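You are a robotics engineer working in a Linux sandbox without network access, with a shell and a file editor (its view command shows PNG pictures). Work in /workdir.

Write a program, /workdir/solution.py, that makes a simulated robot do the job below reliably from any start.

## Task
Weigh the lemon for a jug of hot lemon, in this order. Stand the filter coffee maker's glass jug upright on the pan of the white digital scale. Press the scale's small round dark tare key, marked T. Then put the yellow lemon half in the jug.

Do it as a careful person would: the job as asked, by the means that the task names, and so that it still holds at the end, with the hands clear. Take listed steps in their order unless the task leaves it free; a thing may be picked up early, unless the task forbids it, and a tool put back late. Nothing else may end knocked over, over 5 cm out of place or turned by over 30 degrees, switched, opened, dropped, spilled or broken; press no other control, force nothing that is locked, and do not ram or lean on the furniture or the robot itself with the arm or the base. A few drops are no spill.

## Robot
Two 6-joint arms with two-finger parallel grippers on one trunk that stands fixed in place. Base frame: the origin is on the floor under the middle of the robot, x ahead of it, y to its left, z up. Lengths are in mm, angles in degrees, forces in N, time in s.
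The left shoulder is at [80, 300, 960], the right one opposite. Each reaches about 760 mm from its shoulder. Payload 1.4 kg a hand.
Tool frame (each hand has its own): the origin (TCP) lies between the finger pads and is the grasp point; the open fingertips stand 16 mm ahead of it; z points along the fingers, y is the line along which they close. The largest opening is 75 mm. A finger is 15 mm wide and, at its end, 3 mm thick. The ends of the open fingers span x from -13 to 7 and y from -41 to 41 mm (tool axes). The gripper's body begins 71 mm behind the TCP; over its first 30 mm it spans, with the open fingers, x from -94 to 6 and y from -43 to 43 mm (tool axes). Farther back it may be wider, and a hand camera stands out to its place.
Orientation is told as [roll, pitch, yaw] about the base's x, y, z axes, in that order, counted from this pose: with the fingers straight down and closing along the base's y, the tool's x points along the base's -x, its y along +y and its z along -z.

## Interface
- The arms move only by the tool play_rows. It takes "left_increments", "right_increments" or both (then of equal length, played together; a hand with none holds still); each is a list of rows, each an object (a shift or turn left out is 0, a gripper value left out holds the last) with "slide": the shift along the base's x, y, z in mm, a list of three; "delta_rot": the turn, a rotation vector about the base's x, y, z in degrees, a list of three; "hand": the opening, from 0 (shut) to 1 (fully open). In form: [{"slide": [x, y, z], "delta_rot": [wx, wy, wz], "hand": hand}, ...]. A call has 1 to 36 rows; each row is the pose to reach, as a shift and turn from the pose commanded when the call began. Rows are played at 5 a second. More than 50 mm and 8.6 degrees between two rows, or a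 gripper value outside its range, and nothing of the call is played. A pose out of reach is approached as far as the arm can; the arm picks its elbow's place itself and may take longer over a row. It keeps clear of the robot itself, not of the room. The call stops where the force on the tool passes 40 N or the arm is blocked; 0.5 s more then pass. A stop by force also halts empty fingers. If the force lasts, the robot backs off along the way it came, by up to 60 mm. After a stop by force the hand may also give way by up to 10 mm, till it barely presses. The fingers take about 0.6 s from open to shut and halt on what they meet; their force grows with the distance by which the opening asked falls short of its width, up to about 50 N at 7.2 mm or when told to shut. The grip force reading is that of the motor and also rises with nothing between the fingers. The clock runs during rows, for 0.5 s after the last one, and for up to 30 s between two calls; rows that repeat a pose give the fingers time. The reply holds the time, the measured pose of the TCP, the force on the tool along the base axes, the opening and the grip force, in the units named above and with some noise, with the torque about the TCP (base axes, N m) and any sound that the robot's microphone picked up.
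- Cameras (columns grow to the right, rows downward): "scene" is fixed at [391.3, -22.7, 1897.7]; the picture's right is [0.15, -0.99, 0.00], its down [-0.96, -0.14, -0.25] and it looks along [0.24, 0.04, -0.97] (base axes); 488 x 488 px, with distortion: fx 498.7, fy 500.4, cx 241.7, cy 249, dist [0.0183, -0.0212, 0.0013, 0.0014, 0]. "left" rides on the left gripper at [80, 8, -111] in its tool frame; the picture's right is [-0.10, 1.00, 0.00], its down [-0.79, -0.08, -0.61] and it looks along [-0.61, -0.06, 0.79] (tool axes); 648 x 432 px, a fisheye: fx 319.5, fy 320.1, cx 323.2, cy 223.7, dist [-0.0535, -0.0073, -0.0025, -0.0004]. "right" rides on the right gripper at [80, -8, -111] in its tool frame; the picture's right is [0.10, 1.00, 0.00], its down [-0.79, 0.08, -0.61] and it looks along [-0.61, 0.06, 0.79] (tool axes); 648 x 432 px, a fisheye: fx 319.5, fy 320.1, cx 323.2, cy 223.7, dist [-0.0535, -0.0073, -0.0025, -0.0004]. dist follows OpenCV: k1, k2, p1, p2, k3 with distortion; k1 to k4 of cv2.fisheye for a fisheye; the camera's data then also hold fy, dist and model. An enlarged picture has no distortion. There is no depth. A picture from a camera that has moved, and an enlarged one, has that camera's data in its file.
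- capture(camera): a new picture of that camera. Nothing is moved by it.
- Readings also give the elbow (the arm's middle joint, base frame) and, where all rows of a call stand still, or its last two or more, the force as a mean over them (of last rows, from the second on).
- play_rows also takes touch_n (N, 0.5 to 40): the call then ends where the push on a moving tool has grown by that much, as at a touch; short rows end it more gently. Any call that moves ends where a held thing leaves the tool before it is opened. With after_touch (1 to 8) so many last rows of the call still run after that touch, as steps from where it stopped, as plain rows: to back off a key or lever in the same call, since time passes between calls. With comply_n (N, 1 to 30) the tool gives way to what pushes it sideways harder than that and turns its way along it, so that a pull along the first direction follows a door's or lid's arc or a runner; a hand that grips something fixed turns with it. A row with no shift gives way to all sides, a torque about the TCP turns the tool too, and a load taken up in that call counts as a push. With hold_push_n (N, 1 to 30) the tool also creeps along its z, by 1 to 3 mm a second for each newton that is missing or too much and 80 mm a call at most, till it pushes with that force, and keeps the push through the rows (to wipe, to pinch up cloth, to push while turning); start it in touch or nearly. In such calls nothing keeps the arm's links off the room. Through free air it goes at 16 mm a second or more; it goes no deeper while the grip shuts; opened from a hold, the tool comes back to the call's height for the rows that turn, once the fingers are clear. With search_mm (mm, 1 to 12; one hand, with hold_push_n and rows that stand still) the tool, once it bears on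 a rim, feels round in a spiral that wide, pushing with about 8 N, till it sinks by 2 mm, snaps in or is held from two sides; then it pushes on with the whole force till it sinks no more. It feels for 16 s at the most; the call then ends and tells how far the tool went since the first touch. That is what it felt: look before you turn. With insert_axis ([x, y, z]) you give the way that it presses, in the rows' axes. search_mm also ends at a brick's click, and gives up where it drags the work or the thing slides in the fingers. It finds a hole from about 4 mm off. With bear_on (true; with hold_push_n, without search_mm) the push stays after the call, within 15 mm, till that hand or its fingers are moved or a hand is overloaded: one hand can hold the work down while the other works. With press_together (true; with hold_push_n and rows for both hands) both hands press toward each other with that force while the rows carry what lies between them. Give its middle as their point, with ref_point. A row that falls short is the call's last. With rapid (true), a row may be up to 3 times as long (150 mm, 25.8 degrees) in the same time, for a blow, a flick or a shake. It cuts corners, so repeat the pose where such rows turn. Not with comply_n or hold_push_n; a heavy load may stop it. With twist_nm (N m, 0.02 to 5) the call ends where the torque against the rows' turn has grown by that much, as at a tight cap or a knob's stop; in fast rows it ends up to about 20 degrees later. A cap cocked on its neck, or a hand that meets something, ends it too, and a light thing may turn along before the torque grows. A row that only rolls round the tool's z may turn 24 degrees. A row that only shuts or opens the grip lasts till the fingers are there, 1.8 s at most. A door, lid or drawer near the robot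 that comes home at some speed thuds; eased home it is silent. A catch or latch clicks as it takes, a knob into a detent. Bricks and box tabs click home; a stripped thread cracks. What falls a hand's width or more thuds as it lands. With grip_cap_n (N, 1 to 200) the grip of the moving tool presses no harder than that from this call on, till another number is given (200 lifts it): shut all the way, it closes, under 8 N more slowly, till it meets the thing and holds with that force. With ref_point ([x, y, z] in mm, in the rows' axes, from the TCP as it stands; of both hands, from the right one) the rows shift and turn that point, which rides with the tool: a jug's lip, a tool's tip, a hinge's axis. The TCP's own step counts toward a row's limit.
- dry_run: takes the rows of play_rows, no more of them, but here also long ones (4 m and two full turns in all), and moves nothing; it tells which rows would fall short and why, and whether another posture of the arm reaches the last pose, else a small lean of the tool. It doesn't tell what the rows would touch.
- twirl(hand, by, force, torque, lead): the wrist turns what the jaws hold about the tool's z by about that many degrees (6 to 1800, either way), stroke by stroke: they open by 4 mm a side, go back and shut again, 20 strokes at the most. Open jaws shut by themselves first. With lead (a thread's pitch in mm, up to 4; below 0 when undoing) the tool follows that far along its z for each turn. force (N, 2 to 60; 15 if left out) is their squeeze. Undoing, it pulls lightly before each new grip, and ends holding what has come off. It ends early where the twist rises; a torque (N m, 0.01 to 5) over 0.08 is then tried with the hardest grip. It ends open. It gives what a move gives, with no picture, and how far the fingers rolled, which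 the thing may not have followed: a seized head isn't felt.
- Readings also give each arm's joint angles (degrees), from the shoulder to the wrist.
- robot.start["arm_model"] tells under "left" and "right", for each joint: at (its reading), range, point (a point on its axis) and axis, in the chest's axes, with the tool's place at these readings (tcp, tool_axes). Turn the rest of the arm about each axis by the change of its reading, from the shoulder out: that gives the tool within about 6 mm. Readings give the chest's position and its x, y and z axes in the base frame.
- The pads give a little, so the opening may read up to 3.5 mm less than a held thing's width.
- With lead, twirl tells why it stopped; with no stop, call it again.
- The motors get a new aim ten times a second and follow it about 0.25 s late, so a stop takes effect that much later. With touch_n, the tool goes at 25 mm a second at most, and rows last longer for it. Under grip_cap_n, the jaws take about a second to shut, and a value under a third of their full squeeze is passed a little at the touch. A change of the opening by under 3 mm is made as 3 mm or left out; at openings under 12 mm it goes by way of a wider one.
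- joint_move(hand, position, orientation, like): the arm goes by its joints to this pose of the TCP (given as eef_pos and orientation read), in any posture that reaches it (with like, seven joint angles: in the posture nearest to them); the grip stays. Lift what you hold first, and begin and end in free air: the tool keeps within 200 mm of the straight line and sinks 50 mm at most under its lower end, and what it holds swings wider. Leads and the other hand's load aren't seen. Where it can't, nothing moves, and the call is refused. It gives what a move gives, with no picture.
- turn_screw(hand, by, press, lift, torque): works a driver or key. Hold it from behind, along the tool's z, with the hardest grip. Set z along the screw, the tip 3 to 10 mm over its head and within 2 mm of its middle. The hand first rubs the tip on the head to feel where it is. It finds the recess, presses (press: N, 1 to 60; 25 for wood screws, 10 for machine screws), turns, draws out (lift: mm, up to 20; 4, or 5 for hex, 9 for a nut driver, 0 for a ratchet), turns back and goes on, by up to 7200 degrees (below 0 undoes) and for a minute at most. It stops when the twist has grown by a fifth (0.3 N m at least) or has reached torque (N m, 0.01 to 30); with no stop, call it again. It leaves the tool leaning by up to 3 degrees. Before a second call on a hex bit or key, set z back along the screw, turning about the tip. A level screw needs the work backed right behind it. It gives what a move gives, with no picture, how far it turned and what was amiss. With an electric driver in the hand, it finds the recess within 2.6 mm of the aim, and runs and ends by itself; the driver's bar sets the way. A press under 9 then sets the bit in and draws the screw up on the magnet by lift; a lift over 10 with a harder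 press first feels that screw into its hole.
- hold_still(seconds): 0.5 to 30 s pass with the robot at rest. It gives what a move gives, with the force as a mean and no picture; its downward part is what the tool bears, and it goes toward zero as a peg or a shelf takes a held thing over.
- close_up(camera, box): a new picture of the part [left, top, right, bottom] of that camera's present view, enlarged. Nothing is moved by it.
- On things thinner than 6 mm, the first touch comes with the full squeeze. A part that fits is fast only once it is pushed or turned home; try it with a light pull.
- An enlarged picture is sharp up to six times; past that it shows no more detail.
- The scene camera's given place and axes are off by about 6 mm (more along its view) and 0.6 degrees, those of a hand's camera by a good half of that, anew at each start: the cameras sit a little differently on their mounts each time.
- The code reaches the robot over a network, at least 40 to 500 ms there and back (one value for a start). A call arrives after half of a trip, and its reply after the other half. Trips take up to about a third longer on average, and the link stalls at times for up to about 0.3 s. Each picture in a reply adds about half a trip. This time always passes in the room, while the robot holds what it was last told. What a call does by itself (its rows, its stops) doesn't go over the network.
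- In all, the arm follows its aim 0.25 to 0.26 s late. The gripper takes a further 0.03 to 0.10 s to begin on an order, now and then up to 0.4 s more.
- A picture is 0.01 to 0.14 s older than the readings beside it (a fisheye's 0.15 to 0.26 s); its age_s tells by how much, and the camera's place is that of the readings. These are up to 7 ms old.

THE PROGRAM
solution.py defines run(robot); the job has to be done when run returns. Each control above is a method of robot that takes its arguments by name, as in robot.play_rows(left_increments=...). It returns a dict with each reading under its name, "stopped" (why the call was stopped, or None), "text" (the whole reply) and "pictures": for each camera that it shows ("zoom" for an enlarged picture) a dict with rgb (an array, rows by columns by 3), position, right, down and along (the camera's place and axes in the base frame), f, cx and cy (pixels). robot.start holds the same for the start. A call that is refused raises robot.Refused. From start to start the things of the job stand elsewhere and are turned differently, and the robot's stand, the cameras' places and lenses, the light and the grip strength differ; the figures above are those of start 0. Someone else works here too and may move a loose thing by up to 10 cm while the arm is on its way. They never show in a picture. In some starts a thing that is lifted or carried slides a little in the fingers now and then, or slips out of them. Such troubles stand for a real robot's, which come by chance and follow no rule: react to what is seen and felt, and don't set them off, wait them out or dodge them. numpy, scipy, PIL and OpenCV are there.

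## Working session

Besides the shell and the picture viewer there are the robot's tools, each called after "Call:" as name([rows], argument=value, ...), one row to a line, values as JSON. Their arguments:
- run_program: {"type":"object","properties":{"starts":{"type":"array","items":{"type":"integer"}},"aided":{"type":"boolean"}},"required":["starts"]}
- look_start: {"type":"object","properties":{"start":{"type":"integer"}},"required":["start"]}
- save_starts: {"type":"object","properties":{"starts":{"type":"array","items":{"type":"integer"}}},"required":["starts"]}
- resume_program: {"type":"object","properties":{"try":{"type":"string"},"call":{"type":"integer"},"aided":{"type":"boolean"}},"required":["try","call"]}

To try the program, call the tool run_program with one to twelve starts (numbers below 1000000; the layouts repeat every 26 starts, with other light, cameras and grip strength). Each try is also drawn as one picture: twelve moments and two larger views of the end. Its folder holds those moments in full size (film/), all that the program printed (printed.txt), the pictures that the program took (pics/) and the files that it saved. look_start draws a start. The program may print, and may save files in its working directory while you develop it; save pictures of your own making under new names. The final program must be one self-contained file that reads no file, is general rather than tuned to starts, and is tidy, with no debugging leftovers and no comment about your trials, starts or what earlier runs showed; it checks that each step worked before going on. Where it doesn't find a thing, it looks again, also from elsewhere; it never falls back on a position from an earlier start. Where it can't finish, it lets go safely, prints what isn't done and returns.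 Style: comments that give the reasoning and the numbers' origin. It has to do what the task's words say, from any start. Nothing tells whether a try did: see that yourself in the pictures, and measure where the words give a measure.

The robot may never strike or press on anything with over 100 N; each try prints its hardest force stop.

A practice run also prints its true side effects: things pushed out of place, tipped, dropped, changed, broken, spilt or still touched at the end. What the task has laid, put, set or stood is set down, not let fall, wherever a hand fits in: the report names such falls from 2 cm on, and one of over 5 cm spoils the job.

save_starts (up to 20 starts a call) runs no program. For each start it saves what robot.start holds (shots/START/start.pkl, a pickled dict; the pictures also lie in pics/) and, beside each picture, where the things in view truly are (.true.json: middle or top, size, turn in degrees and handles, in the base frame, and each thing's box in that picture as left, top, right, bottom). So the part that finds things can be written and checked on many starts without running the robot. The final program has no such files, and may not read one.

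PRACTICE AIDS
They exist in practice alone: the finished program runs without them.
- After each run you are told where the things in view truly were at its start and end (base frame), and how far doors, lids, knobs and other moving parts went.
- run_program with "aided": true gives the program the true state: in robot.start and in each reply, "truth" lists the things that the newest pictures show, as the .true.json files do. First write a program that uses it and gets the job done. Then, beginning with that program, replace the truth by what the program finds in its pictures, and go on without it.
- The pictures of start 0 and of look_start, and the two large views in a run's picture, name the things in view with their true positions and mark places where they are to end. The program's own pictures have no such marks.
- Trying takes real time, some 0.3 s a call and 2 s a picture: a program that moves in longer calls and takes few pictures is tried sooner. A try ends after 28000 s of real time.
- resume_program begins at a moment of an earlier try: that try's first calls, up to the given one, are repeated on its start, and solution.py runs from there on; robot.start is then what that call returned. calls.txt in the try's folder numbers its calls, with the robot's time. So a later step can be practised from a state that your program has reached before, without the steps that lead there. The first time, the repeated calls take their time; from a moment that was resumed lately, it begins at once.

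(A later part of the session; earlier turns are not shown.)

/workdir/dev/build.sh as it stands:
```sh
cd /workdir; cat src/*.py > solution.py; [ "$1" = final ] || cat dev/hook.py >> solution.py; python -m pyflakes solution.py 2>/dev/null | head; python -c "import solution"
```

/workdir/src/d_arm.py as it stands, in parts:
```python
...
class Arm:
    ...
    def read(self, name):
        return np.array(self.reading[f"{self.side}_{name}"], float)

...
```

```bash
cd /workdir && cat src/e_job.py
```

```text
class Overhead:
    """The fixed camera, with the same ways of looking as an arm."""

    def __init__(self, robot):
        self.robot = robot

    def look(self):
        return View(self.robot.capture(camera="scene")["pictures"]["scene"])

    def close_up(self, box):
        return View(self.robot.close_up(camera="scene", box=box)["pictures"]["zoom"])


# ---------------------------------------------------------------- the job

# Where a hand waits: short of the things, with all of the worktop in its camera's view.
REST = {"left": Pose([460, 250, 970], tool_axes(0, 65)),
        "right": Pose([400, -300, 970], tool_axes(0, 45))}

# The hand on the jug's handle, in the jug's frame. Nearly level fingers pass under the filter.
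# They go in till just short of the glass, so that their broad part lies on the straight bar.
JUG_LEAN = 70
JUG_GRIP = Pose([-78, 0, 72], tool_axes(0, JUG_LEAN))
PINCH = np.array([-8.0, 0.0, -22.0])  # where the bar then lies, in the tool frame
JUG_WEIGHT = 2.94  # N; the scale shows 300 g
JUG_MASS_CENTRE = np.array([-8.0, 0.0, 60.0])
# The lemon's foot in the tool frame, when the back of an open finger lies on its top.
UNDER_FINGER = np.array([-2.0, 41 + LEMON_RADIUS, 9.0])


def fingertips_at(place, heading, lean):
    axes = tool_axes(heading, lean)
    return Pose(place - axes @ TIP, axes)


def foot_of(lemon):
    """The point of the worktop under the lemon, whichever way up it lies."""
    return lemon.place - (lemon.tilt > 90) * LEMON_RADIUS * UP


def off_scale(place):
    """The horizontal way from the scale to a place given in its frame; none on the scale."""
    return np.r_[place[:2] - place[:2].clip(-SCALE_HALF, SCALE_HALF), 0]


def clear_of_scale(place, gap):
    """The nearest place on the worktop that is so far from the scale, in the scale's frame."""
    away = off_scale(place)
    clear = place + unit(away) * max(gap - np.linalg.norm(away), 0)
    return np.r_[clear[:2], -SCALE_HEIGHT]


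class Job:
    """The three steps, each of which can be begun again after a setback.

    Each camera and arm places things up to 30 mm off in its own way. So every fine move
    goes by a picture from the hand that makes it, and the scale and the jug are kept as
    the last camera saw them.
    """

    def __init__(self, robot):
        self.left, self.right = self.arms = Arm(robot, "left"), Arm(robot, "right")
        self.overhead = Overhead(robot)
        self.scale = self.jug = self.hot_plate = None
        self.stood = None  # the jug in the scale's frame, once it stands on the pan
        self.way_back = {}  # for an arm that holds something: the poses to where it can let go

    # -- looking

    def find(self, thing, cameras, last_seen=None):
        """Search the whole worktop; if that fails, again with the hands turned aside."""
        for swing in 0, 30, -30:
            for camera in cameras:
                if camera in self.arms:
                    camera.move(REST[camera.side].turned(swing * UP))
                view = camera.look()
                pose = last_seen and view.locate(thing, last_seen, 50, tilt=3.0) or view.scan(thing)
                if pose is not None:
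                    return pose
        raise Setback(f"the {thing.name} can't be found")

    @staticmethod
    def sight(view, thing, guess, spread, tilt=1.0):
        pose = view.locate(thing, guess, spread, tilt=tilt)
        require(pose is not None, f"the {thing.name} isn't seen where it should be")
        return pose

    def sight_scale(self, view, spread):
        view.cover(self.jug.to_base(JUG_HULL))
        self.scale = self.sight(view, SCALE, self.scale, spread)
        if self.stood is not None:
            self.jug = self.scale.carrying(self.stood)

    def jug_on_scale(self):
        return self.scale.inverse().carrying(self.jug)

    def enlarge(self, cameras, middle, radius):
        """From each camera in turn: a close view of a part of the scale, and the scale in it."""
        for camera in cameras:
            view = camera.look()
            view.cover(self.jug.to_base(JUG_HULL))
            scale = view.locate(SCALE, self.scale, 50, tilt=1.0)
            if scale is not None:
                around = view.project(scale.to_base(middle + radius * ring(8))).clip(0, view.size)
                yield camera.close_up([*around.min(0), *around.max(0)]), scale

    def digits_shown(self, *cameras):
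        for view, scale in self.enlarge(cameras, DISPLAY, 45):
            digits = view.digits(scale)
            if digits is not None:
                return digits
        raise Setback("the display can't be read")

    # -- common moves

    def get_ready(self):
        for arm in self.arms:
            arm.go_by_joints(REST[arm.side])
            arm.calibrate()

    def withdraw(self, arm):
        """Back out along the fingers, and go to rest."""
        rest = REST[arm.side]
        back = min(80, apart(arm.pose.place, rest.place) / 2)
        if back > 5:
            arm.move(arm.pose.shifted(-back * arm.pose.axes[:, 2]))
            arm.move(rest, opening=FULL_OPENING)
            arm.go_by_joints(rest)

    def let_go(self):
        """Put down what a hand still holds, and bring both to rest, the busy one first."""
        for arm in sorted(self.arms, key=lambda arm: -apart(arm.pose.place, REST[arm.side].place)):
            if arm in self.way_back:
                way, self.way_back[arm] = self.way_back[arm], []  # a blocked way is tried once
                if arm.opening > 8 and arm.read("grip_force") > 4:
                    if way:
                        nearest = np.argmin([np.linalg.norm(pose.place - arm.pose.place) for pose in way])
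                        arm.move(*way[nearest:], speed=80)
                    arm.set_down()
                arm.release()
                del self.way_back[arm]
            self.withdraw(arm)

    # -- the jug

    def stand_jug(self):
        self.scale = self.find(SCALE, [self.overhead, self.right, self.left])
        self.jug = self.find(JUG, [self.left, self.overhead, self.right], self.jug)
        if self.hot_plate is None:
            self.hot_plate = self.jug.place
        for _ in range(8):
            arm, spot = self.plan_carry()
            if arm is self.left:
                self.withdraw(self.right)
            else:  # its wrist swings far to the left behind the handle
                self.left.move(REST["left"].shifted([0, 120, 0]))
            self.take_jug(arm)
            self.carry_jug(arm, spot)
            arm.move(arm.pose.shifted(-50 * arm.pose.axes[:, 2]), speed=60)
            arm.move(self.jug.carrying(JUG_GRIP.shifted([-110, 0, 60])))
            view = arm.look()
            self.jug = self.sight(view, JUG, self.jug, 30, tilt=2.0)
            self.sight_scale(view, 30)
            seen = self.jug_on_scale()
            # The jug stands on a ring 104 across, and the pan is 140 wide.
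            if apart(seen.place, PAN) < 15 and seen.tilt < 6:
                self.let_go()
                require(self.digits_shown(self.overhead, self.right) == 3,
                        "the scale doesn't show the jug's weight")
                self.stood = seen
                return
        raise Setback("the jug doesn't stand on the pan")

    def plan_carry(self):
        """The arm that takes the jug, and where it is to stand it in the scale's frame."""
        able = [arm for arm in self.arms if arm.reaches(self.jug.carrying(JUG_GRIP))]
        require(able, "the jug's handle is out of reach")
        pan = self.scale.to_base(PAN)
        for arm in able:
            # From 25 degrees to the left on, the handle leaves the key and the display free.
            spot = Pose.upright(PAN, min(wrap(arm.bearing(pan) - self.scale.heading), -25))
            if arm.reaches(self.scale.carrying(spot).carrying(JUG_GRIP).shifted(25 * UP), spare=10):
                return arm, spot
        # The pan is too far for the arm at the handle: hand the jug over beside the scale.
        side = heading_of(self.scale.to_own(self.out_of_machine().place) - PAN)
        return able[0], Pose.upright(clear_of_scale(PAN + 200 * level(side), JUG_RADIUS + 50), -25)

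    def in_machine(self):
        return apart(self.jug.place, self.hot_plate) < 70

    def out_of_machine(self):
        """The jug drawn out by its handle. It clears the machine's foot after 135 mm."""
        return self.jug.shifted(-160 * self.in_machine() * level(self.jug.heading))

    def take_jug(self, arm):
        for back, up, spread in (110, 50, 50), (55, 8, 15), (15, 0, 10):
            arm.move(self.jug.carrying(JUG_GRIP.shifted([-back, 0, up])), speed=60 + back / 2)
            view = arm.look()
            self.jug = self.sight(view, JUG, self.jug, spread)
            if up > 40 and not self.in_machine():
                self.sight_scale(view, spread)
        arm.move(self.jug.carrying(JUG_GRIP), speed=40)
        arm.settle(self.jug.carrying(JUG_GRIP))
        self.way_back[arm] = []
        arm.grip(0, force=200)
        require(8 < arm.opening < 22, "the fingers missed the jug's handle")  # it is 15 thick

    def look_in_hand(self, arm, held):
        """Find the held jug, which may have swung nose down or slid along its handle."""
        view, hand = arm.look(), arm.pose
        guesses = [hand.carrying(held.shifted(slid * -held.axes[:, 2]).turned([0, swung, 0], PINCH))
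                   for slid in range(0, 46, 15) for swung in range(-12, 37, 6)]
        jug = view.best(JUG, view.search(JUG, guesses, 10)[:5], tilt=4.0, swivel=3.0)
        self.jug = jug or hand.carrying(held)
        require(jug is not None and arm.opening > 8, "the jug has left the hand")
        return view

    def carry_jug(self, arm, spot):
        """Carry the jug to a spot in the scale's frame, or a nearer one if it slides in the hand.

        It goes a finger's width over the surface, so that it can't fall far, and in short
        legs with a look after each.
        """
        held = arm.pose.inverse().carrying(self.jug)
        arm.load = -JUG_WEIGHT * UP, held.to_base(JUG_MASS_CENTRE)
        scale_unseen = self.in_machine()
        if self.in_machine():
            # The filter's holder is 20 mm over the rim, and the worktop 38 under the foot.
            out = self.out_of_machine().shifted(8 * UP)
            turned = Pose.upright(out.place - 15 * UP, self.scale.heading + spot.heading)
            self.way_back[arm] = [out.carrying(held.inverse())]
            arm.move(arm.pose.shifted(8 * UP), speed=30)
            arm.move(out.carrying(held.inverse()), turned.carrying(held.inverse()), speed=70)
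        else:
            arm.move(arm.pose.shifted(20 * UP), speed=30)

        def hand_for(place, height):
            """The hand's pose with the jug over a place, and its lowest point at a height."""
            standing = Pose.upright(np.r_[place[:2], height + sag], spot.heading)
            axes = tool_axes(self.scale.heading + spot.heading, JUG_LEAN)
            return Pose(self.scale.to_base(standing.to_base(pinched)) - axes @ PINCH, axes)

        for _ in range(20):
            view = self.look_in_hand(arm, held)
            # From lower than 35 mm the scale is seen edge on.
            if scale_unseen or view.camera.place[2] - self.scale.place[2] > 35:
                self.sight_scale(view, 50 if scale_unseen else 25)
                scale_unseen = False
            seen, pinch = self.jug_on_scale(), arm.pose.to_base(PINCH)
            pinched = self.jug.to_own(pinch)
            # Where the foot would be if the jug hung straight, and how much lower it reaches.
            here = self.scale.to_own(pinch) - turn(seen.heading * UP) @ pinched
            height = seen.to_base(JUG_HULL)[:, 2].min()
            sag = max(here[2] - height, 0)
            far, gap = apart(here, spot.place), np.linalg.norm(off_scale(here))
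            # The nearest place where the whole foot bears. A jug that has slid isn't lifted
            # on the way there, or it would be squeezed out at the top of its handle.
            refuge = clear_of_scale(here, JUG_RADIUS + 25) if gap else PAN
            self.way_back[arm] = [hand_for(refuge, height - 10)]
            if pinched[2] - held.to_own(PINCH)[2] > 12 or seen.tilt > 16:
                arm.move(*self.way_back[arm], speed=40)
                break
            if far < 5:
                break
            # A jug that sinks on the way must not shove the scale by more than 35 mm.
            stride = np.clip(gap - JUG_RADIUS + 35, 35, 100) if gap else 100
            goal = here + (spot.place - here) * min(stride / far, 1)
            by_scale = min(gap, np.linalg.norm(off_scale(goal))) < JUG_RADIUS + 25
            rise_first = by_scale and gap and height < 7
            arm.move(hand_for(here if rise_first else goal, 14 if by_scale else 14 - SCALE_HEIGHT),
                     speed=np.clip(far, 30, 90))
        arm.set_down()
        self.look_in_hand(arm, held)
        arm.release()
        del self.way_back[arm]
        self.jug = Pose.upright(self.jug.place, self.jug.heading)

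    # -- the tare key

    def press_tare(self):
        key = self.scale.to_base(KEY)
        able = [arm for arm in (self.right, self.left)
                if arm.reaches(fingertips_at(key, arm.bearing(key), 38), spare=15)]
        require(able, "the tare key is out of reach")
        arm = able[0]

        def over_key(height):
            return fingertips_at(self.scale.to_base(KEY + height * UP), arm.bearing(key), 38)

        def aim(height, spread):
            arm.move(over_key(height), speed=40 + height, opening=0)
            self.sight_scale(arm.look(), spread)

        aim(70, 50)
        # A key may take from 2 to 40 N; no harder than it needs.
        for force in 7, 14, 25, 38:
            aim(20, 15)
            aim(5, 10)
            arm.settle(over_key(2), within=2.5)
            arm.push_down(force, TIP)
            arm.move(over_key(40), speed=60)
            if self.digits_shown(arm, self.overhead) == 1:
                return self.withdraw(arm)
        raise Setback("the display doesn't go to zero")

    # -- the lemon

    def add_lemon(self):
        if not self.lemon_in_jug():
            lemon = self.find(LEMON, [self.right, self.overhead, self.left])
            arm = self.right
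            self.drop_lemon(arm, self.take_lemon(arm, lemon))
            self.withdraw(arm)
            require(self.lemon_in_jug(), "the lemon isn't seen in the jug")
        require(self.digits_shown(self.overhead, self.right) == 2,
                "the scale doesn't show the lemon's weight")

    def lemon_in_jug(self):
        """Whether there is yellow on the jug's floor, seen from above."""
        floor = self.stood.to_base(np.multiply.outer(np.sqrt(np.arange(30) / 30) * 50, ring(30)) + 15 * UP)
        for view, scale in self.enlarge([self.overhead], self.stood.place, 100):
            yellow = view.sample(yellowness(view.rgb), view.project(scale.to_base(floor)))
            return np.mean(yellow > 0.4) > 0.04
        return False

    def room_for(self, hand):
        """How far the open hand keeps from the scale and the jug."""
        parts = hand.to_base(HAND_HULL)
        on_scale, on_jug = self.scale.to_own(parts), self.jug.to_own(parts)
        outside = (np.c_[np.abs(on_scale[:, :2]) - SCALE_HALF, on_scale[:, 2]],
                   np.c_[np.hypot(*on_jug.T[:2]) - JUG_RADIUS, on_jug[:, 2] - JUG_HEIGHT])
        return min(np.linalg.norm(each.clip(0), axis=1).min() for each in outside)

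    def lemon_grip(self, arm, lemon):
        """The hand around the lemon's widest part with its fingertips on the worktop, or None.

        Fingers that pinch the dome anywhere else may squeeze it out. At a lean of 50 degrees
        the camera, which hangs under the hand, comes down to the worktop.
        """
        foot, ahead = foot_of(lemon), 1 if lemon.tilt < 90 else 6
        options = []
        for swing in range(-60, 61, 10):
            heading = arm.bearing(foot) + swing
            # A nearly straight arm moves unsteadily, so it keeps some reach to spare.
            for lean, spare in (35, 35), (40, 30), (44, 25), (48, 14):
                hand = fingertips_at(foot + ahead * level(heading), heading, lean)
                if arm.reaches(hand, spare):
                    if self.room_for(hand) > 3:
                        options.append((min(self.room_for(hand), 12) - abs(swing) / 15 + spare / 10, hand))
                    break
        return max(options, key=lambda each: each[0], default=(0, None))[1]

    def draw_lemon_in(self, arm, lemon):
        """Drag the lemon under the back of a finger to where it can be gripped.

        Rolled on its side, the hand has its camera beside it: it can lie flatter, and so
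        reaches 100 mm farther.
        """
        def beside_scale(place):  # 60 mm leave room for a finger
            x, y, z = self.scale.to_own(place)
            return self.scale.to_base([x, np.copysign(max(abs(y), SCALE_HALF[1] + 60), y), z])

        def on_top(foot):
            axes = tool_axes(heading, lean) @ turn(90 * side * UP)
            return Pose(foot - axes @ (UNDER_FINGER * [1, -side, 1]), axes)

        foot = foot_of(lemon)
        heading, side = arm.bearing(foot), 1
        for lean in range(60, 86, 4):
            if arm.reaches(on_top(foot), spare=15):
                break
        excess = max(apart(foot, arm.pivots[0]) - 620, 0)
        stops = [beside_scale(foot), beside_scale(foot - excess * level(heading))]
        if min(self.room_for(on_top(place)) for place in [foot, *stops]) < 15:
            side = -1
        for up, back, spread in (50, 50, 30), (15, 0, 15):
            arm.move(on_top(foot_of(lemon) + up * UP - back * level(heading)), speed=80)
            lemon = self.sight(arm.look(), LEMON, lemon, spread)
        arm.move(on_top(foot_of(lemon) + 3 * UP), speed=30)
        arm.load = 3 * UP, TIP  # N; soft food dents from 7 on
        try:
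            arm.move(arm.pose, *(on_top(np.r_[place[:2], foot_of(lemon)[2]]) for place in stops), speed=40)
        finally:
            arm.load = None
        arm.move(on_top(stops[-1] + 60 * UP), speed=60)
        return Pose(stops[-1] + lemon.place - foot_of(lemon), lemon.axes)

    def take_lemon(self, arm, lemon):
        """Grip and lift the lemon; gives its pose in the tool frame."""
        for _ in range(4):
            heading = arm.bearing(lemon.place)
            short = max(apart(lemon.place, arm.pivots[0]) - 600, 60)
            arm.move(fingertips_at(foot_of(lemon) + 85 * UP - short * level(heading), heading, 44))
            lemon = self.sight(arm.look(), LEMON, lemon, 50)
            hand = self.lemon_grip(arm, lemon)
            if hand is not None:
                break
            lemon = self.draw_lemon_in(arm, lemon)
        require(hand is not None, "the lemon can't be reached")
        back = -level(heading_of(hand.axes[:, 2]))
        for offset in 38 * UP + 15 * back, 4 * UP, 3 * UP, 3 * UP:
            arm.move(hand.shifted(offset), speed=60)
            arm.settle(hand.shifted(offset), within=4)
            seen = self.sight(arm.look(), LEMON, lemon, 15)
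            # The open fingers have 11 mm to spare on each side.
            require(apart(seen.place, lemon.place) < 11, "the lemon has been moved")
            hand, lemon = hand.shifted(seen.place - lemon.place), seen
            if apart(hand.place, arm.pose.place) < 3 and arm.pose.place[2] - hand.place[2] < 8:
                break
        arm.move(hand, speed=20)
        arm.push_down(1.5, TIP)
        self.way_back[arm] = [hand.shifted(20 * UP)]
        arm.grip(0, force=12)
        require(40 < arm.opening < 56, "the fingers missed the lemon")  # it is 52 across
        held = arm.pose.inverse().carrying(lemon)
        arm.move(hand.shifted(25 * UP + 8 * back), speed=40)
        require(arm.opening > 40 and arm.read("grip_force") > 4, "the lemon slips in the fingers")
        return held

    def in_mouth(self, arm, height):
        """The hand with its fingertips so far over the rim, its camera clear of the handle."""
        mouth = self.jug.to_base(JUG_HEIGHT * UP)
        aside = wrap(arm.bearing(mouth) - self.jug.heading)
        heading = self.jug.heading + np.copysign(max(abs(aside), 45), aside)
        for lean in range(45, 71, 5):
            if arm.reaches(fingertips_at(mouth + 45 * UP, heading, lean), spare=20):
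                return fingertips_at(mouth + height * UP, heading, lean)
        raise Setback("the jug's mouth is out of reach")

    def drop_lemon(self, arm, held):
        """Let the lemon go just inside the jug's mouth; the hand doesn't fit in farther."""
        above = self.in_mouth(arm, 35)
        # It rises over the worktop beside the jug: 125 mm clear the glass and the hand.
        side = level(heading_of(arm.pose.place - above.place))
        beside = above.shifted(125 * side)
        low = Pose(np.r_[beside.place[:2], arm.pose.place[2] + 25], arm.pose.axes)
        self.way_back[arm][:0] = above, beside, low
        arm.move(low, beside, above)
        for height, spread in (18, 25), (8, 10):
            view = arm.look()
            view.cover(arm.pose.carrying(held).to_base(LEMON_HULL))
            self.jug = self.sight(view, JUG, self.jug, spread)
            arm.move(self.in_mouth(arm, height), speed=50)
        arm.settle(self.in_mouth(arm, 8), within=4)
        arm.move(self.in_mouth(arm, -15), speed=30)
        del self.way_back[arm]
        arm.grip(60)
        arm.move(self.in_mouth(arm, 30), speed=50)


def run(robot):
    job = Job(robot)
    steps = {"getting ready": job.get_ready,
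             "standing the jug on the scale": job.stand_jug,
             "pressing the tare key": job.press_tare,
             "putting the lemon in the jug": job.add_lemon}

    def succeeds(action, name):
        try:
            action()
            return True
        except (Setback, robot.Refused) as trouble:
            print(f"Setback in {name}: {trouble}")
            return False

    for done, (name, step) in enumerate(steps.items()):
        for _ in range(8):
            if succeeds(step, name):
                break
            any(succeeds(job.let_go, "letting go") for _ in range(3))
        else:
            print("Not done:", ", ".join(list(steps)[done:]))
            return
    print("Done: the jug stands on the tared scale, with the lemon in it.")
```

```bash
cd /workdir && cat dev/hook.py; cat dev/sum.py; cat dev/show.sh; sh dev/show.sh 022_start18 '>>' | cut -c1-220; sh dev/show.sh 022_start19 '>>' | cut -c1-220; cat dev/x6.py
```

```text
# ==== dev hook
import pickle, traceback, time
np.set_printoptions(precision=1, suppress=True, linewidth=200)
_L = open('log.txt', 'w'); _views = []; _moves = []; _T = {}; _ims = []
def _log(*a): print(*a, file=_L, flush=True)
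class _Robot:
    def __init__(s, r): s._r = r; s.n = 0; s.pic = None
    def __getattr__(s, k):
        v = getattr(s._r, k)
        if not callable(v) or k == 'Refused': return v
        def f(**kw):
            r = v(**kw); s.n += 1
            for t in r.get('truth') or []: _T[t['name']] = t
            if r.get('pictures'): s.pic = list(r['pictures'].values())[0]
            if r['stopped']: _log('  STOP', r['stopped'][:150])
            for l in r['text'].split('\n'):
                if l.startswith('heard') or 'out of reach' in l: _log('  ', s.n, l[:200])
            return r
        return f
def _tr(name):
    t = _T.get({'jug': 'coffee jug', 'scale': 'kitchen scale', 'lemon': 'lemon half'}.get(name))
    if not t: return ''
    if name == 'jug':
        return f"true {np.array(t['centre'][:2]) + 24.5 * level(t['yaw'] + 180)[:2]} z {t['foot_top_z']} h {wrap(t['yaw'] + 180)} tilt {t['tilt']}"
    return f"true {t['centre']} {t['yaw']} tilt {t['tilt']}"
_best = View.best
def best(s, thing, poses, **k):
    poses = list(poses)
    share, pose = max((s.fit(thing, p, **k) for p in poses), key=lambda e: e[0], default=(0, None))
    _log(f'  see #{_R.n} v{len(_views)} {thing.name} {share:.2f}', *([] if pose is None else [pose.place, f'h {pose.heading:.1f} tilt {pose.tilt:.1f}']), _tr(thing.name), '' if share >= thing.enough else 'NONE')
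    _views.append(dict(n=_R.n, pic=_R.pic, cam=(s.camera.place, s.camera.axes), free=np.packbits(s.free), thing=thing.name, share=share, k=k,
                       pose=pose and (pose.place, pose.axes), guess=getattr(s, 'guess', None), truth=dict(_T)))
    return pose if share >= thing.enough else None
View.best = best
_loc = View.locate
def locate(s, thing, guess, spread, **k):
    s.guess = (guess.place, guess.axes, spread); return _loc(s, thing, guess, spread, **k)
View.locate = locate
_dig = View.digits
def digits(s, scale):
    d = _dig(s, scale); _log('  digits', _R.n, d)
    _views.append(dict(n=_R.n, pic=_R.pic, cam=(s.camera.place, s.camera.axes), free=np.packbits(s.free), thing='digits', share=d or 0, pose=(scale.place, scale.axes), truth=dict(_T)))
    return d
View.digits = digits
def _wrap_arm(name):
    f = getattr(Arm, name)
    def g(a, *p, **k):
        j0 = a.joints
        try: return f(a, *p, **k)
        finally:
            goal = p[-1] if isinstance(p[-1], Pose) else None
            _log(f'{a.side[0]} {name} #{_R.n} t{a.reading.get("clock")}', a.pose.place, f'h {heading_of(a.pose.axes[:, 2]):.0f}',
                 *([p[0]] if goal is None else ['err', a.pose.place - goal.place, turn_vector(a.pose.axes @ goal.axes.T)]), 'F', a.read('wrist_force'), 'g', a.opening, a.read('grip_force'))
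            if a.command is not None: _moves.append((a.side, name, j0, a.joints, a.solve(a.command, a.joints)[0], a.trail.copy(), a.load))
    setattr(Arm, name, g)
for _n in 'move settle push_down grip go_by_joints'.split(): _wrap_arm(_n)
_jos = Job.jug_on_scale
def jos(s, *a, **k):
    p = _jos(s, *a, **k); o = ''
    if 'coffee jug' in _T and 'kitchen scale' in _T:
        t, c = _T['coffee jug'], _T['kitchen scale']
        o = f"true {np.array(t['centre'][:2]) + 24.5 * level(t['yaw'] + 180)[:2] - c['centre'][:2]} low {t['foot_top_z'][0] - 808} mid {t['centre'][2] - 64 - 808} tilt {t['tilt']}"
    _log('  REL', p.place, f'tilt {p.tilt:.1f}', o); return p
Job.jug_on_scale = jos
_lij = Job.lemon_in_jug
def lij(s):
    r = _lij(s); _log('  INJUG', r, _R.n, _tr('lemon'))
    _views.append(dict(n=_R.n, pic=_R.pic, cam=(np.zeros(3), np.eye(3)), free=None, thing='injug', share=float(r), pose=None, truth=dict(_T), scale=(s.scale.place, s.scale.axes), stood=(s.stood.place, s.stood.axes))); return r
Job.lemon_in_jug = lij
_dl = Job.draw_lemon_in
def dl(s, a, l):
    _log('RAKE', l.place); p = _dl(s, a, l); _log('  to', p.place); return p
Job.draw_lemon_in = dl
_si = Setback.__init__
def si(s, *a): _log('SETBACK', *a); _si(s, *a)
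Setback.__init__ = si
_run = run
def run(robot):
    global _R
    _R = _Robot(robot)
    try: _run(_R)
    except Exception as e:
        _log(traceback.format_exc()); print('EXC', repr(e)[:200])
    finally:
        pickle.dump(({k: v for k, v in robot.start.items() if k != 'pictures'}, _views, _moves), open('log.pkl', 'wb'))
import sys,glob,re,pickle,numpy as np
for d in sorted(glob.glob(f'/workdir/runs/{sys.argv[1]}_*'),key=lambda x:int(x.split('start')[1])):
    L=open(d+'/log.txt').read().split('\n'); o=[]
    sh={}
    for l in L:
        m=re.match(r'  see #(\d+) v(\d+) (\w+) ([\d.]+)',l)
        if m: sh.setdefault(m[3],[]).append(float(m[4]))
        if l.startswith('SETBACK') or l.startswith('RAKE') or 'heard' in l or 'NONE' in l: o.append(re.sub(r'\s+',' ',l.replace('heard: ','').replace('SETBACK','!'))[:70].strip())
        m=re.match(r'(\w) grip #(\d+).*\] h \S+ (\S+) F.* g (\S+) (\S+)',l)
        if m and m[3]=='0' and not(9.5<float(m[5])<12 and float(m[4])<20): o.append(f'{m[1]}g#{m[2]}:{m[4]}')
    print(d.split('start')[1],{k:min(v) for k,v in sh.items()},' | '.join(o))
# show.sh rundir pattern
grep -E "${2:-.}" /workdir/runs/$1/log.txt | grep -v '^  File\|^    \|^Trace' | sed -E 's/\[ +/[/g; s/ +/ /g; s/\.0\b//g' | cut -c1-170
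>> lean 46 45.2 tip [-4.5 1. 1.4] [-2.1 0.5 3.2] [1. 0.4 -0.5]
>> lean 50 49.7 tip [-1. 3. 1.7] [2.8 -2.2 4.9] [1.7 -0.3 0.7]
>> lean 54 54.4 tip [-2.3 -1.1 1.5] [3.9 -1.5 5.2] [1.6 -0.2 1. ]
>> lean 58 57.5 tip [-5. 1.8 7. ] [4.4 -1.3 5.8] [2.3 9.9 0.3]
>> before true [700, -477, 803] 17 tilt 0
>> after [657.8 -463.8 785.5] true [655, -462, 803] 17 tilt 0
>> lean 46 46.3 tip [-8.5 0.8 2.1] [0.6 0.8 4.2] [-0.5 -0.8 -0.3]
>> lean 50 49.8 tip [-1.5 -1.6 2.5] [-0.5 1.8 5.1] [-0.5 -0.4 -0.5]
>> before true [721, -284, 803] 99 tilt 0
>> after [679.6 -281.6 784. ] true [677, -282, 803] 99 tilt 0


def run(robot):
    job = Job(robot); a = job.right
    a.go_by_joints(REST['right']); a.calibrate()
    job.scale = job.find(SCALE, [a]); job.jug = job.scale.carrying(Pose.upright(PAN, -30))
    lemon = job.find(LEMON, [a])
    hd = a.bearing(lemon.place)
    a.move(fingertips_at(lemon.place + 85 * UP - 70 * level(hd), hd, 44))
    lemon = job.sight(a.look(), LEMON, lemon, 50)
    try:
        for lean in 46, 50, 54, 58:
            for up in 35, 12:
                a.move(fingertips_at(lemon.place + (up + lean - 46) * UP, hd, lean), speed=60)
                lemon = job.sight(a.look(), LEMON, lemon, 15)
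            a.lower(); a.push_down(2, TIP)
            lemon = job.sight(a.look(), LEMON, lemon, 15)
            _log('>> lean', lean, round(180 - a.pose.tilt, 1), 'tip', a.pose.to_base(TIP) - lemon.place, a.read('wrist_force'), a.read('wrist_torque') * 10)
    except Setback:
        job.withdraw(a); lemon = job.find(LEMON, [a])
    a.move(fingertips_at(lemon.place + 85 * UP - (apart(lemon.place, a.pivots[0]) - 600) * level(hd), hd, 44))
    _log('>> before', _tr('lemon'))
    lemon = job.draw_lemon_in(a, lemon)
    job.sight(a.look(), LEMON, lemon, 50)
    _log('>> after', lemon.place, _tr('lemon'))
    job.withdraw(a)
```

```bash
cd /workdir && python - <<'E'
p='src/e_job.py'; s=open(p).read()
s=s.replace("At a lean of 50 degrees\n","At a lean of 55 degrees\n")
s=s.replace("(35, 35), (40, 30), (44, 25), (48, 14):","(35, 35), (40, 30), (44, 25), (48, 20), (51, 15):")
open(p,'w').write(s)
E
sh dev/build.sh; cat dev/lay.py | head -40; grep -h "see #" runs/021_*/log.txt | awk '$3=="v0"||$3=="v1"||$3=="v2"||$3=="v3"{print $3,$4,$5}' | sort | awk '{a[$1" "$2]=a[$1" "$2]" "$3} END{for(k in a)print k,a[k]}'
```

```text
exec(open('/workdir/dev/p.py').read())
import json,glob,time
class R: pass
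for k in range(26):
    st=pickle.load(open(f'/workdir/shots/{k}/start.pkl','rb'))
    T={t['name']:t for f in glob.glob(f'/workdir/shots/{k}/pics/*.true.json') for t in json.load(open(f))['things']}
    r=R(); r.start=st; j=Job(r)
    t=T['coffee jug']; h=wrap(t['yaw']+180); j.jug=Pose.upright(np.r_[np.array(t['centre'][:2])+24.5*level(h)[:2],828],h); j.hot_plate=j.jug.place
    j.scale=Pose.upright(np.r_[T['kitchen scale']['centre'][:2],808],0)
    t0=time.time(); arm,spot=j.plan_carry(); t1=time.time()-t0
    out=j.out_of_machine().place; goal=j.scale.to_base(spot.place)
    m=T.get('filter coffee maker',dict(centre=j.hot_plate+[25,-40,0],yaw=-148,size=[150,255])); M=Pose.upright(m['centre'],m['yaw'])
    P=M.to_own(along([out,goal],5))[:,:2]; d=np.linalg.norm((np.abs(P)-np.array(m['size'][:2])/2).clip(0),axis=1)
    l=np.array(T['lemon half']['centre']); L=Pose.upright(np.r_[l[:2],790],0)
    j.jug=j.scale.carrying(Pose.upright(PAN,spot.heading)); t0=time.time()
    hand=j.lemon_grip(j.right,L); t2=time.time()-t0; back=-level(heading_of(hand.axes[:,2]))
    room=min(j.room_for(p) for p in REST['right'].way_to(hand.shifted(85*UP+60*back),10,5))
    ab=j.in_mouth(j.right,35)
    print(k,'edge',j.hot_plate[0].round()-271,'scale',j.scale.place[:2],'hand-over' if spot.place[2]<0 else '','machine',d[0].round(),d.min().round(),'lemon',l[:2],'rad',round(apart(l,j.right.pivots[0])),'from pan',round(apart(l,j.jug.place)),'room',round(j.room_for(hand)),round(room),'mouth lean',round(180-ab.tilt),f'{t1:.2f} {t2:.2f}')
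v2 scale  0.80 0.81 0.81 0.82 0.82 0.83 0.83 0.83 0.85 0.85 0.86 0.88
v1 fingers  0.63 0.66 0.67 0.68 0.68 0.69 0.69 0.72 0.73 0.73 0.73 0.76
v3 jug  0.54 0.59 0.60 0.61 0.61 0.61 0.62 0.63 0.63 0.63 0.64 0.64
v0 fingers  0.39 0.44 0.46 0.47 0.48 0.50 0.51 0.51 0.53 0.54 0.55 0.62
```

Call:
run_program(starts=[3], aided=true)

```text
start 3: the program ran to its end; ended at 230 s after 127 calls; force stops 0; side effects: none; picture: runs/023_start3/film.png
truly, at the start (base frame, mm): coffee jug middle [690.0, 251.0, 892.0], turned -168.0 degrees; kitchen scale pan top [628.0, -190.0, 808.0], turned -90.0 degrees; kitchen scale tare button middle [524.0, -245.0, 809.0], slid to -0.0 (shut 0.0, open 2.0); lemon half middle [710.0, -395.0, 803.0], turned 178.0 degrees; kitchen scale middle [610.0, -190.0, 799.0], turned -90.0 degrees; coffee maker switch middle [664.0, 336.0, 814.0], turned to 0.0 degrees (shut 0.0, open 50.0); corner cupboard second drawer middle [593.0, -250.0, 678.0], slid to 0.0 (shut 0.0, open 266.0); corner cupboard first drawer middle [593.0, 150.0, 678.0], slid to 0.0 (shut 0.0, open 266.0); coffee filter cone middle [714.0, 256.0, 1023.0], turned -148.0 degrees; filter coffee maker middle [739.0, 216.0, 944.0], turned -148.0 degrees
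truly, at the end (base frame, mm): coffee jug middle [616.0, -178.0, 872.0], turned 139.0 degrees; kitchen scale pan top [628.0, -190.0, 808.0], turned -90.0 degrees; kitchen scale tare button middle [524.0, -245.0, 809.0], slid to -0.0 (shut 0.0, open 2.0); lemon half middle [627.0, -196.0, 825.0], turned -161.0 degrees; coffee maker switch middle [664.0, 336.0, 814.0], turned to 0.0 degrees (shut 0.0, open 50.0); coffee filter cone middle [714.0, 256.0, 1023.0], turned -148.0 degrees; kitchen scale middle [610.0, -190.0, 799.0], turned -90.0 degrees; filter coffee maker middle [739.0, 216.0, 944.0], turned -148.0 degrees; corner cupboard first drawer middle [593.0, 150.0, 678.0], slid to 0.0 (shut 0.0, open 266.0); corner cupboard second drawer middle [593.0, -250.0, 678.0], slid to 0.0 (shut 0.0, open 266.0); mug middle [733.0, 247.0, 1228.0], turned -170.0 degrees; mug middle [733.0, 132.0, 1228.0], turned -170.0 degrees
truly, parts that move: kitchen scale tare button slides from 0 (shut) to 2 (open) mm: -0 at the start, -0 to 2 on the way, -0 at the end; coffee maker switch turns from 0 (shut) to 50 (open) degrees: 0 at the start, 0 to 0 on the way, 0 at the end; corner cupboard second drawer slides from 0 (shut) to 266 (open) mm: 0 at the start, 0 to 0 on the way, 0 at the end; corner cupboard first drawer slides from 0 (shut) to 266 (open) mm: 0 at the start, 0 to 0 on the way, 0 at the end
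Setback in putting the lemon in the jug: the lemon isn't seen where it should be
Done: the jug stands on the tared scale, with the lemon in it.
```

```bash
cd /workdir && sh dev/show.sh 023_start3 | tail -75
```

```text
r push_down #60 t96.9 [514.9 -243.8 823.4] h 6 7 F [-2.4 -0.1 7.8] g 0 34.5
r move #61 t99.3 [518.8 -242.8 864.5] h 6 err [-0.4 -1.2 -1.5] [-0.1 0.5 0. ] F [-1.1 -1.2 -2.7] g 0 34.3
 see #62 v31 scale 0.71 [610.2 -185.8 807.8] h 0.6 tilt 0.8 true [610, -190, 799] -90 tilt 0 
 digits 63 1
r move #64 t103.9 [478.2 -247.6 916.8] h 6 err [-0.7 -0.6 -0. ] [0. -0. 0.1] F [3.6 -0.4 0.1] g 0 34.9
r move #65 t106.7 [400.6 -299.1 970.8] h -0 err [0.6 0.9 0.8] [-0.2 -0. 0.2] F [3.4 1.6 1.9] g 75 0
r go_by_joints #66 t107.6 [400.8 -299.2 970.8] h -0 err [0.8 0.8 0.8] [-0.2 -0.1 0.2] F [2.2 1.9 1.2] g 75 0.1
 see #67 v33 scale 0.83 [610.2 -185.6 819.7] h 0.1 tilt 0.7 true [610, -190, 799] -90 tilt 0 
 INJUG False 68 true [710, -395, 803] 178 tilt 0
r move #69 t109.6 [400.7 -299.3 971.2] h -0 err [0.7 0.7 1.2] [-0. -0.1 -0.1] F [2.4 1.2 1.1] g 75 0
 see #70 v35 lemon 0.92 [714.5 -394.8 787.4] h -1.6 tilt 0 true [710, -395, 803] 178 tilt 0 
r move #71 t114.6 [647.2 -384.8 888.1] h -8 err [-0.1 0.3 1.1] [0. -0.1 0.2] F [-6.5 0.8 0.3] g 75 0
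 see #72 v36 lemon 0.92 [711.1 -394.9 790.5] h 2.1 tilt 0.2 true [710, -395, 803] 178 tilt 0 
r move #73 t118.5 [690.8 -391.8 842.2] h -8 err [1. -0. -0.4] [0.1 0.1 0.1] F [-7.3 1.3 1. ] g 75 0.1
r settle #73 t118.5 [690.8 -391.8 842.2] h -8 err [1. -0. -0.4] [0.1 0.1 0.1] F [-7.3 1.3 1. ] g 75 0.1
 see #74 v37 lemon 0.10 [718. -399. 804.6] h 2.1 tilt 0.2 true [800, -410, 803] -180 tilt 0 NONE
SETBACK the lemon isn't seen where it should be
r move #75 t121.4 [631.2 -384.6 893.8] h -8 err [-0.8 -1.2 -2. ] [0.1 0.3 -0.2] F [5.7 0. 0.1] g 75 0
r move #76 t125.3 [400.3 -300.4 970.9] h -0 err [0.3 -0.4 0.9] [-0. -0.3 -0.4] F [2.8 -1.6 0.8] g 75 0
r go_by_joints #77 t126.2 [400.3 -300.6 970.8] h 0 err [0.3 -0.6 0.8] [0. -0.3 -0. ] F [-2. 0.4 -1.6] g 75 0.1
 see #78 v38 scale 0.83 [610.1 -185.7 819.6] h 0 tilt 0.7 true [610, -190, 799] -90 tilt 0 
 INJUG False 79 true [800, -410, 803] -180 tilt 0
r move #80 t128.2 [399.7 -300. 968. ] h -0 err [-0.3 0. -2. ] [-0.1 0.5 -0. ] F [-1.1 0.2 -1.8] g 75 0.1
 see #81 v40 lemon 0.81 [807.8 -406.1 786.3] h 0.1 tilt 0 true [800, -410, 803] -180 tilt 0 
r move #82 t133.2 [647.7 -383.5 886. ] h -8 err [0.2 -0.1 0.1] [-0.2 0.2 0.2] F [-7.3 1.7 -0.2] g 75 0
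 see #83 v41 lemon 0.91 [803.4 -409.5 789.6] h -4 tilt 0.2 true [800, -410, 803] -180 tilt 0 
RAKE [803.4 -409.5 789.6]
r move #84 t140.2 [753.3 -401.1 906.4] h -9 err [1. -1.1 -0.7] [0.1 0.2 -0.2] F [-9.1 2.2 2.7] g 75 0
 see #85 v42 lemon 0.90 [806.8 -406.9 796.3] h 1 tilt 0.6 true [800, -410, 803] -180 tilt 0 
r move #86 t143.5 [808.6 -407.5 907.3] h -9 err [3.4 -2.9 28.5] [-1.1 -3.8 -0.5] F [-9.3 1.4 5.5] g 74.8 0.1
 see #87 v43 lemon 0.86 [807.2 -404.8 794.2] h -1.8 tilt 1 true [800, -410, 803] -180 tilt 0 
r move #88 t146.6 [810.7 -406.8 908. ] h -9 err [5.2 -4.3 43.3] [-1.8 -5.5 -0.3] F [0.3 0. 5.5] g 74.8 0.1
r move #89 t152.9 [667.5 -386. 843.3] h -8 err [-4.1 2.1 -18.4] [-0.6 3.4 0.5] F [3.6 0.3 -2.4] g 74.8 0.1
r move #90 t155.6 [670.4 -388. 912.5] h -9 err [-1.2 0.1 -4.6] [0.1 0.7 -0.3] F [1.9 -0.5 -2.3] g 75 0
 to [673.3 -390.4 789.6]
r move #91 t161.2 [607.3 -381.2 888.5] h -8 err [-0.2 -0.5 -0.7] [0.2 0.1 -0.2] F [-5.6 -0.3 0. ] g 75 0
 see #92 v44 lemon 0.89 [803.2 -405.3 789.5] h -5.8 tilt 0.9 true [800, -410, 803] -180 tilt 0 
RAKE [803.2 -405.3 789.5]
r move #93 t168.2 [752.3 -397. 906.4] h -8 err [0.3 -1. -0.6] [-0.4 -0.1 0. ] F [-5.8 0.6 2.5] g 75 0.1
 see #94 v45 lemon 0.87 [807.4 -407.3 796.2] h -4.3 tilt 1.4 true [800, -410, 803] -180 tilt 0 
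r move #95 t171.5 [806.6 -398.8 876.9] h -7 err [0.9 6.2 -1.8] [0.2 0.1 0.8] F [-10.1 2.7 2.7] g 75 0
 see #96 v46 lemon 0.83 [806.2 -409.5 795.2] h 0.8 tilt 1.4 true [800, -410, 803] -180 tilt 0 
r move #97 t173.6 [807.1 -399.3 872.2] h -7 err [2.6 7.9 6.5] [-0.1 -0.9 0.8] F [-1.8 1.5 1.6] g 75 0.1
r move #98 t179.1 [670.9 -384.1 859.6] h -8 err [-1.2 0.6 -3.1] [-0.1 0.8 -0.1] F [4.9 -0.3 -0.3] g 74.8 0
r move #99 t181.5 [670.7 -384.2 913.7] h -8 err [-1.4 0.5 -3.3] [0.2 0.4 0. ] F [3.9 0. -4.7] g 75 0
 to [673.8 -387. 789.5]
r move #100 t187 [608.2 -378.7 888.8] h -8 err [0.2 -1.1 -0.3] [0.1 0.2 -0.1] F [-6.9 0.5 -0.8] g 75 0.1
 see #101 v47 lemon 0.90 [667.5 -392.2 790.1] h -2.6 tilt 1 true [665, -396, 803] 179 tilt 0 
r move #102 t190.8 [647.8 -389.2 842. ] h -9 err [-0.5 0.1 -1.1] [-0.2 -0.1 0. ] F [-6.3 -0.3 0.1] g 75 0
r settle #102 t190.8 [647.8 -389.2 842. ] h -9 err [-0.5 0.1 -1.1] [-0.2 -0.1 0. ] F [-6.3 -0.3 0.1] g 75 0
 see #103 v48 lemon 0.86 [666.1 -395. 790.7] h -7.7 tilt 0.7 true [665, -396, 803] 179 tilt 0 
r move #104 t193.3 [662.5 -393.8 809.9] h -9 err [0.8 0.5 0.2] [-0.1 -0.1 -0. ] F [-6. 1.9 1.5] g 75 0
r settle #104 t193.3 [662.5 -393.8 809.9] h -9 err [0.8 0.5 0.2] [-0.1 -0.1 -0. ] F [-6. 1.9 1.5] g 75 0
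 see #105 v49 lemon 0.86 [666.3 -394.6 790.5] h -13.2 tilt 0.8 true [665, -396, 803] 179 tilt 0 
r move #106 t195.1 [662.4 -394.1 807.7] h -9 err [0.5 -0.2 2.2] [-0. -0.3 -0. ] F [-3.3 0.8 3.3] g 75 0.1
r push_down #107 t196.3 [662.1 -394.1 807.3] h -9 1.5 F [3.5 0. 4.9] g 75 0
r grip #108 t199.2 [661.2 -398. 806.9] h -10 0 F [1.1 0.9 2.8] g 48.8 9.1
r move #109 t201.1 [651.1 -391.9 824.7] h -9 err [-2.9 0.8 -5.8] [0.2 1.1 0.1] F [7. -0.9 -2.9] g 48.8 9.1
r move #110 t205.9 [625.1 -190.1 981.2] h 11 err [-0.9 -1.8 -3.2] [-0.2 0.7 -0.1] F [-4.7 -0.6 -1.7] g 48.8 8.9
 see #111 v50 jug 0.55 [633.6 -190.4 807.7] h -40.9 tilt 0.8 true [634.5 -194.1] z [808, 936] h -41 tilt 0 
r move #112 t208.3 [626.2 -192.7 963.7] h 11 err [-2.4 -1.8 -5.5] [-0.1 1. -0.1] F [0. -0.8 1.7] g 48.8 8.8
 see #113 v51 jug 0.56 [634.6 -193.6 808. ] h -41.2 tilt 0.7 true [634.5 -194.1] z [808, 936] h -41 tilt 0 
r move #114 t210.6 [625.8 -193.4 955.8] h 11 err [-3.2 0.1 -3.7] [-0.2 1.1 -0.1] F [3.8 1.7 -0.8] g 48.8 9.3
r settle #117 t215.2 [632.6 -191.4 966.2] h 10 err [3.6 2.1 6.7] [0.2 -1.2 -0.1] F [2. 0.1 -1.2] g 48.8 9.6
r move #118 t217.3 [626.5 -194.1 931. ] h 11 err [-2.5 -0.6 -5.5] [-0.1 1. 0.2] F [0.8 0.4 1.5] g 48.8 9.2
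 119 heard: thud
r grip #119 t218.8 [626.4 -194.1 930.3] h 11 60 F [2.2 0.9 1.2] g 59.8 0
r move #120 t221.4 [630.4 -194.2 984.3] h 11 err [1.4 -0.7 2.8] [0.1 -0.2 -0.1] F [-7.6 -1. -0.8] g 59.8 0.1
r move #121 t223.7 [574.1 -205.3 1038.9] h 11 err [-0.5 -0.7 -1.8] [-0. 0.3 -0. ] F [4.4 1.3 1.1] g 59.8 0.1
r move #122 t227.3 [400.1 -299.3 970.9] h 0 err [0.1 0.7 0.9] [-0. -0.2 0.3] F [2.3 0.6 1.5] g 74.8 0.1
r go_by_joints #123 t228.2 [400.1 -299.3 970.7] h 0 err [0.1 0.7 0.7] [-0. -0.2 0.3] F [0.2 0.9 1.1] g 74.8 0
 see #124 v52 scale 0.80 [610.2 -185.7 819.5] h 0.1 tilt 0.7 true [610, -190, 799] -90 tilt 0 
 INJUG True 125 true [627, -196, 825] -161 tilt 0
 see #126 v54 scale 0.82 [610.1 -185.6 819.9] h 0.1 tilt 0.7 true [610, -190, 799] -90 tilt 0 
 digits 127 2
```

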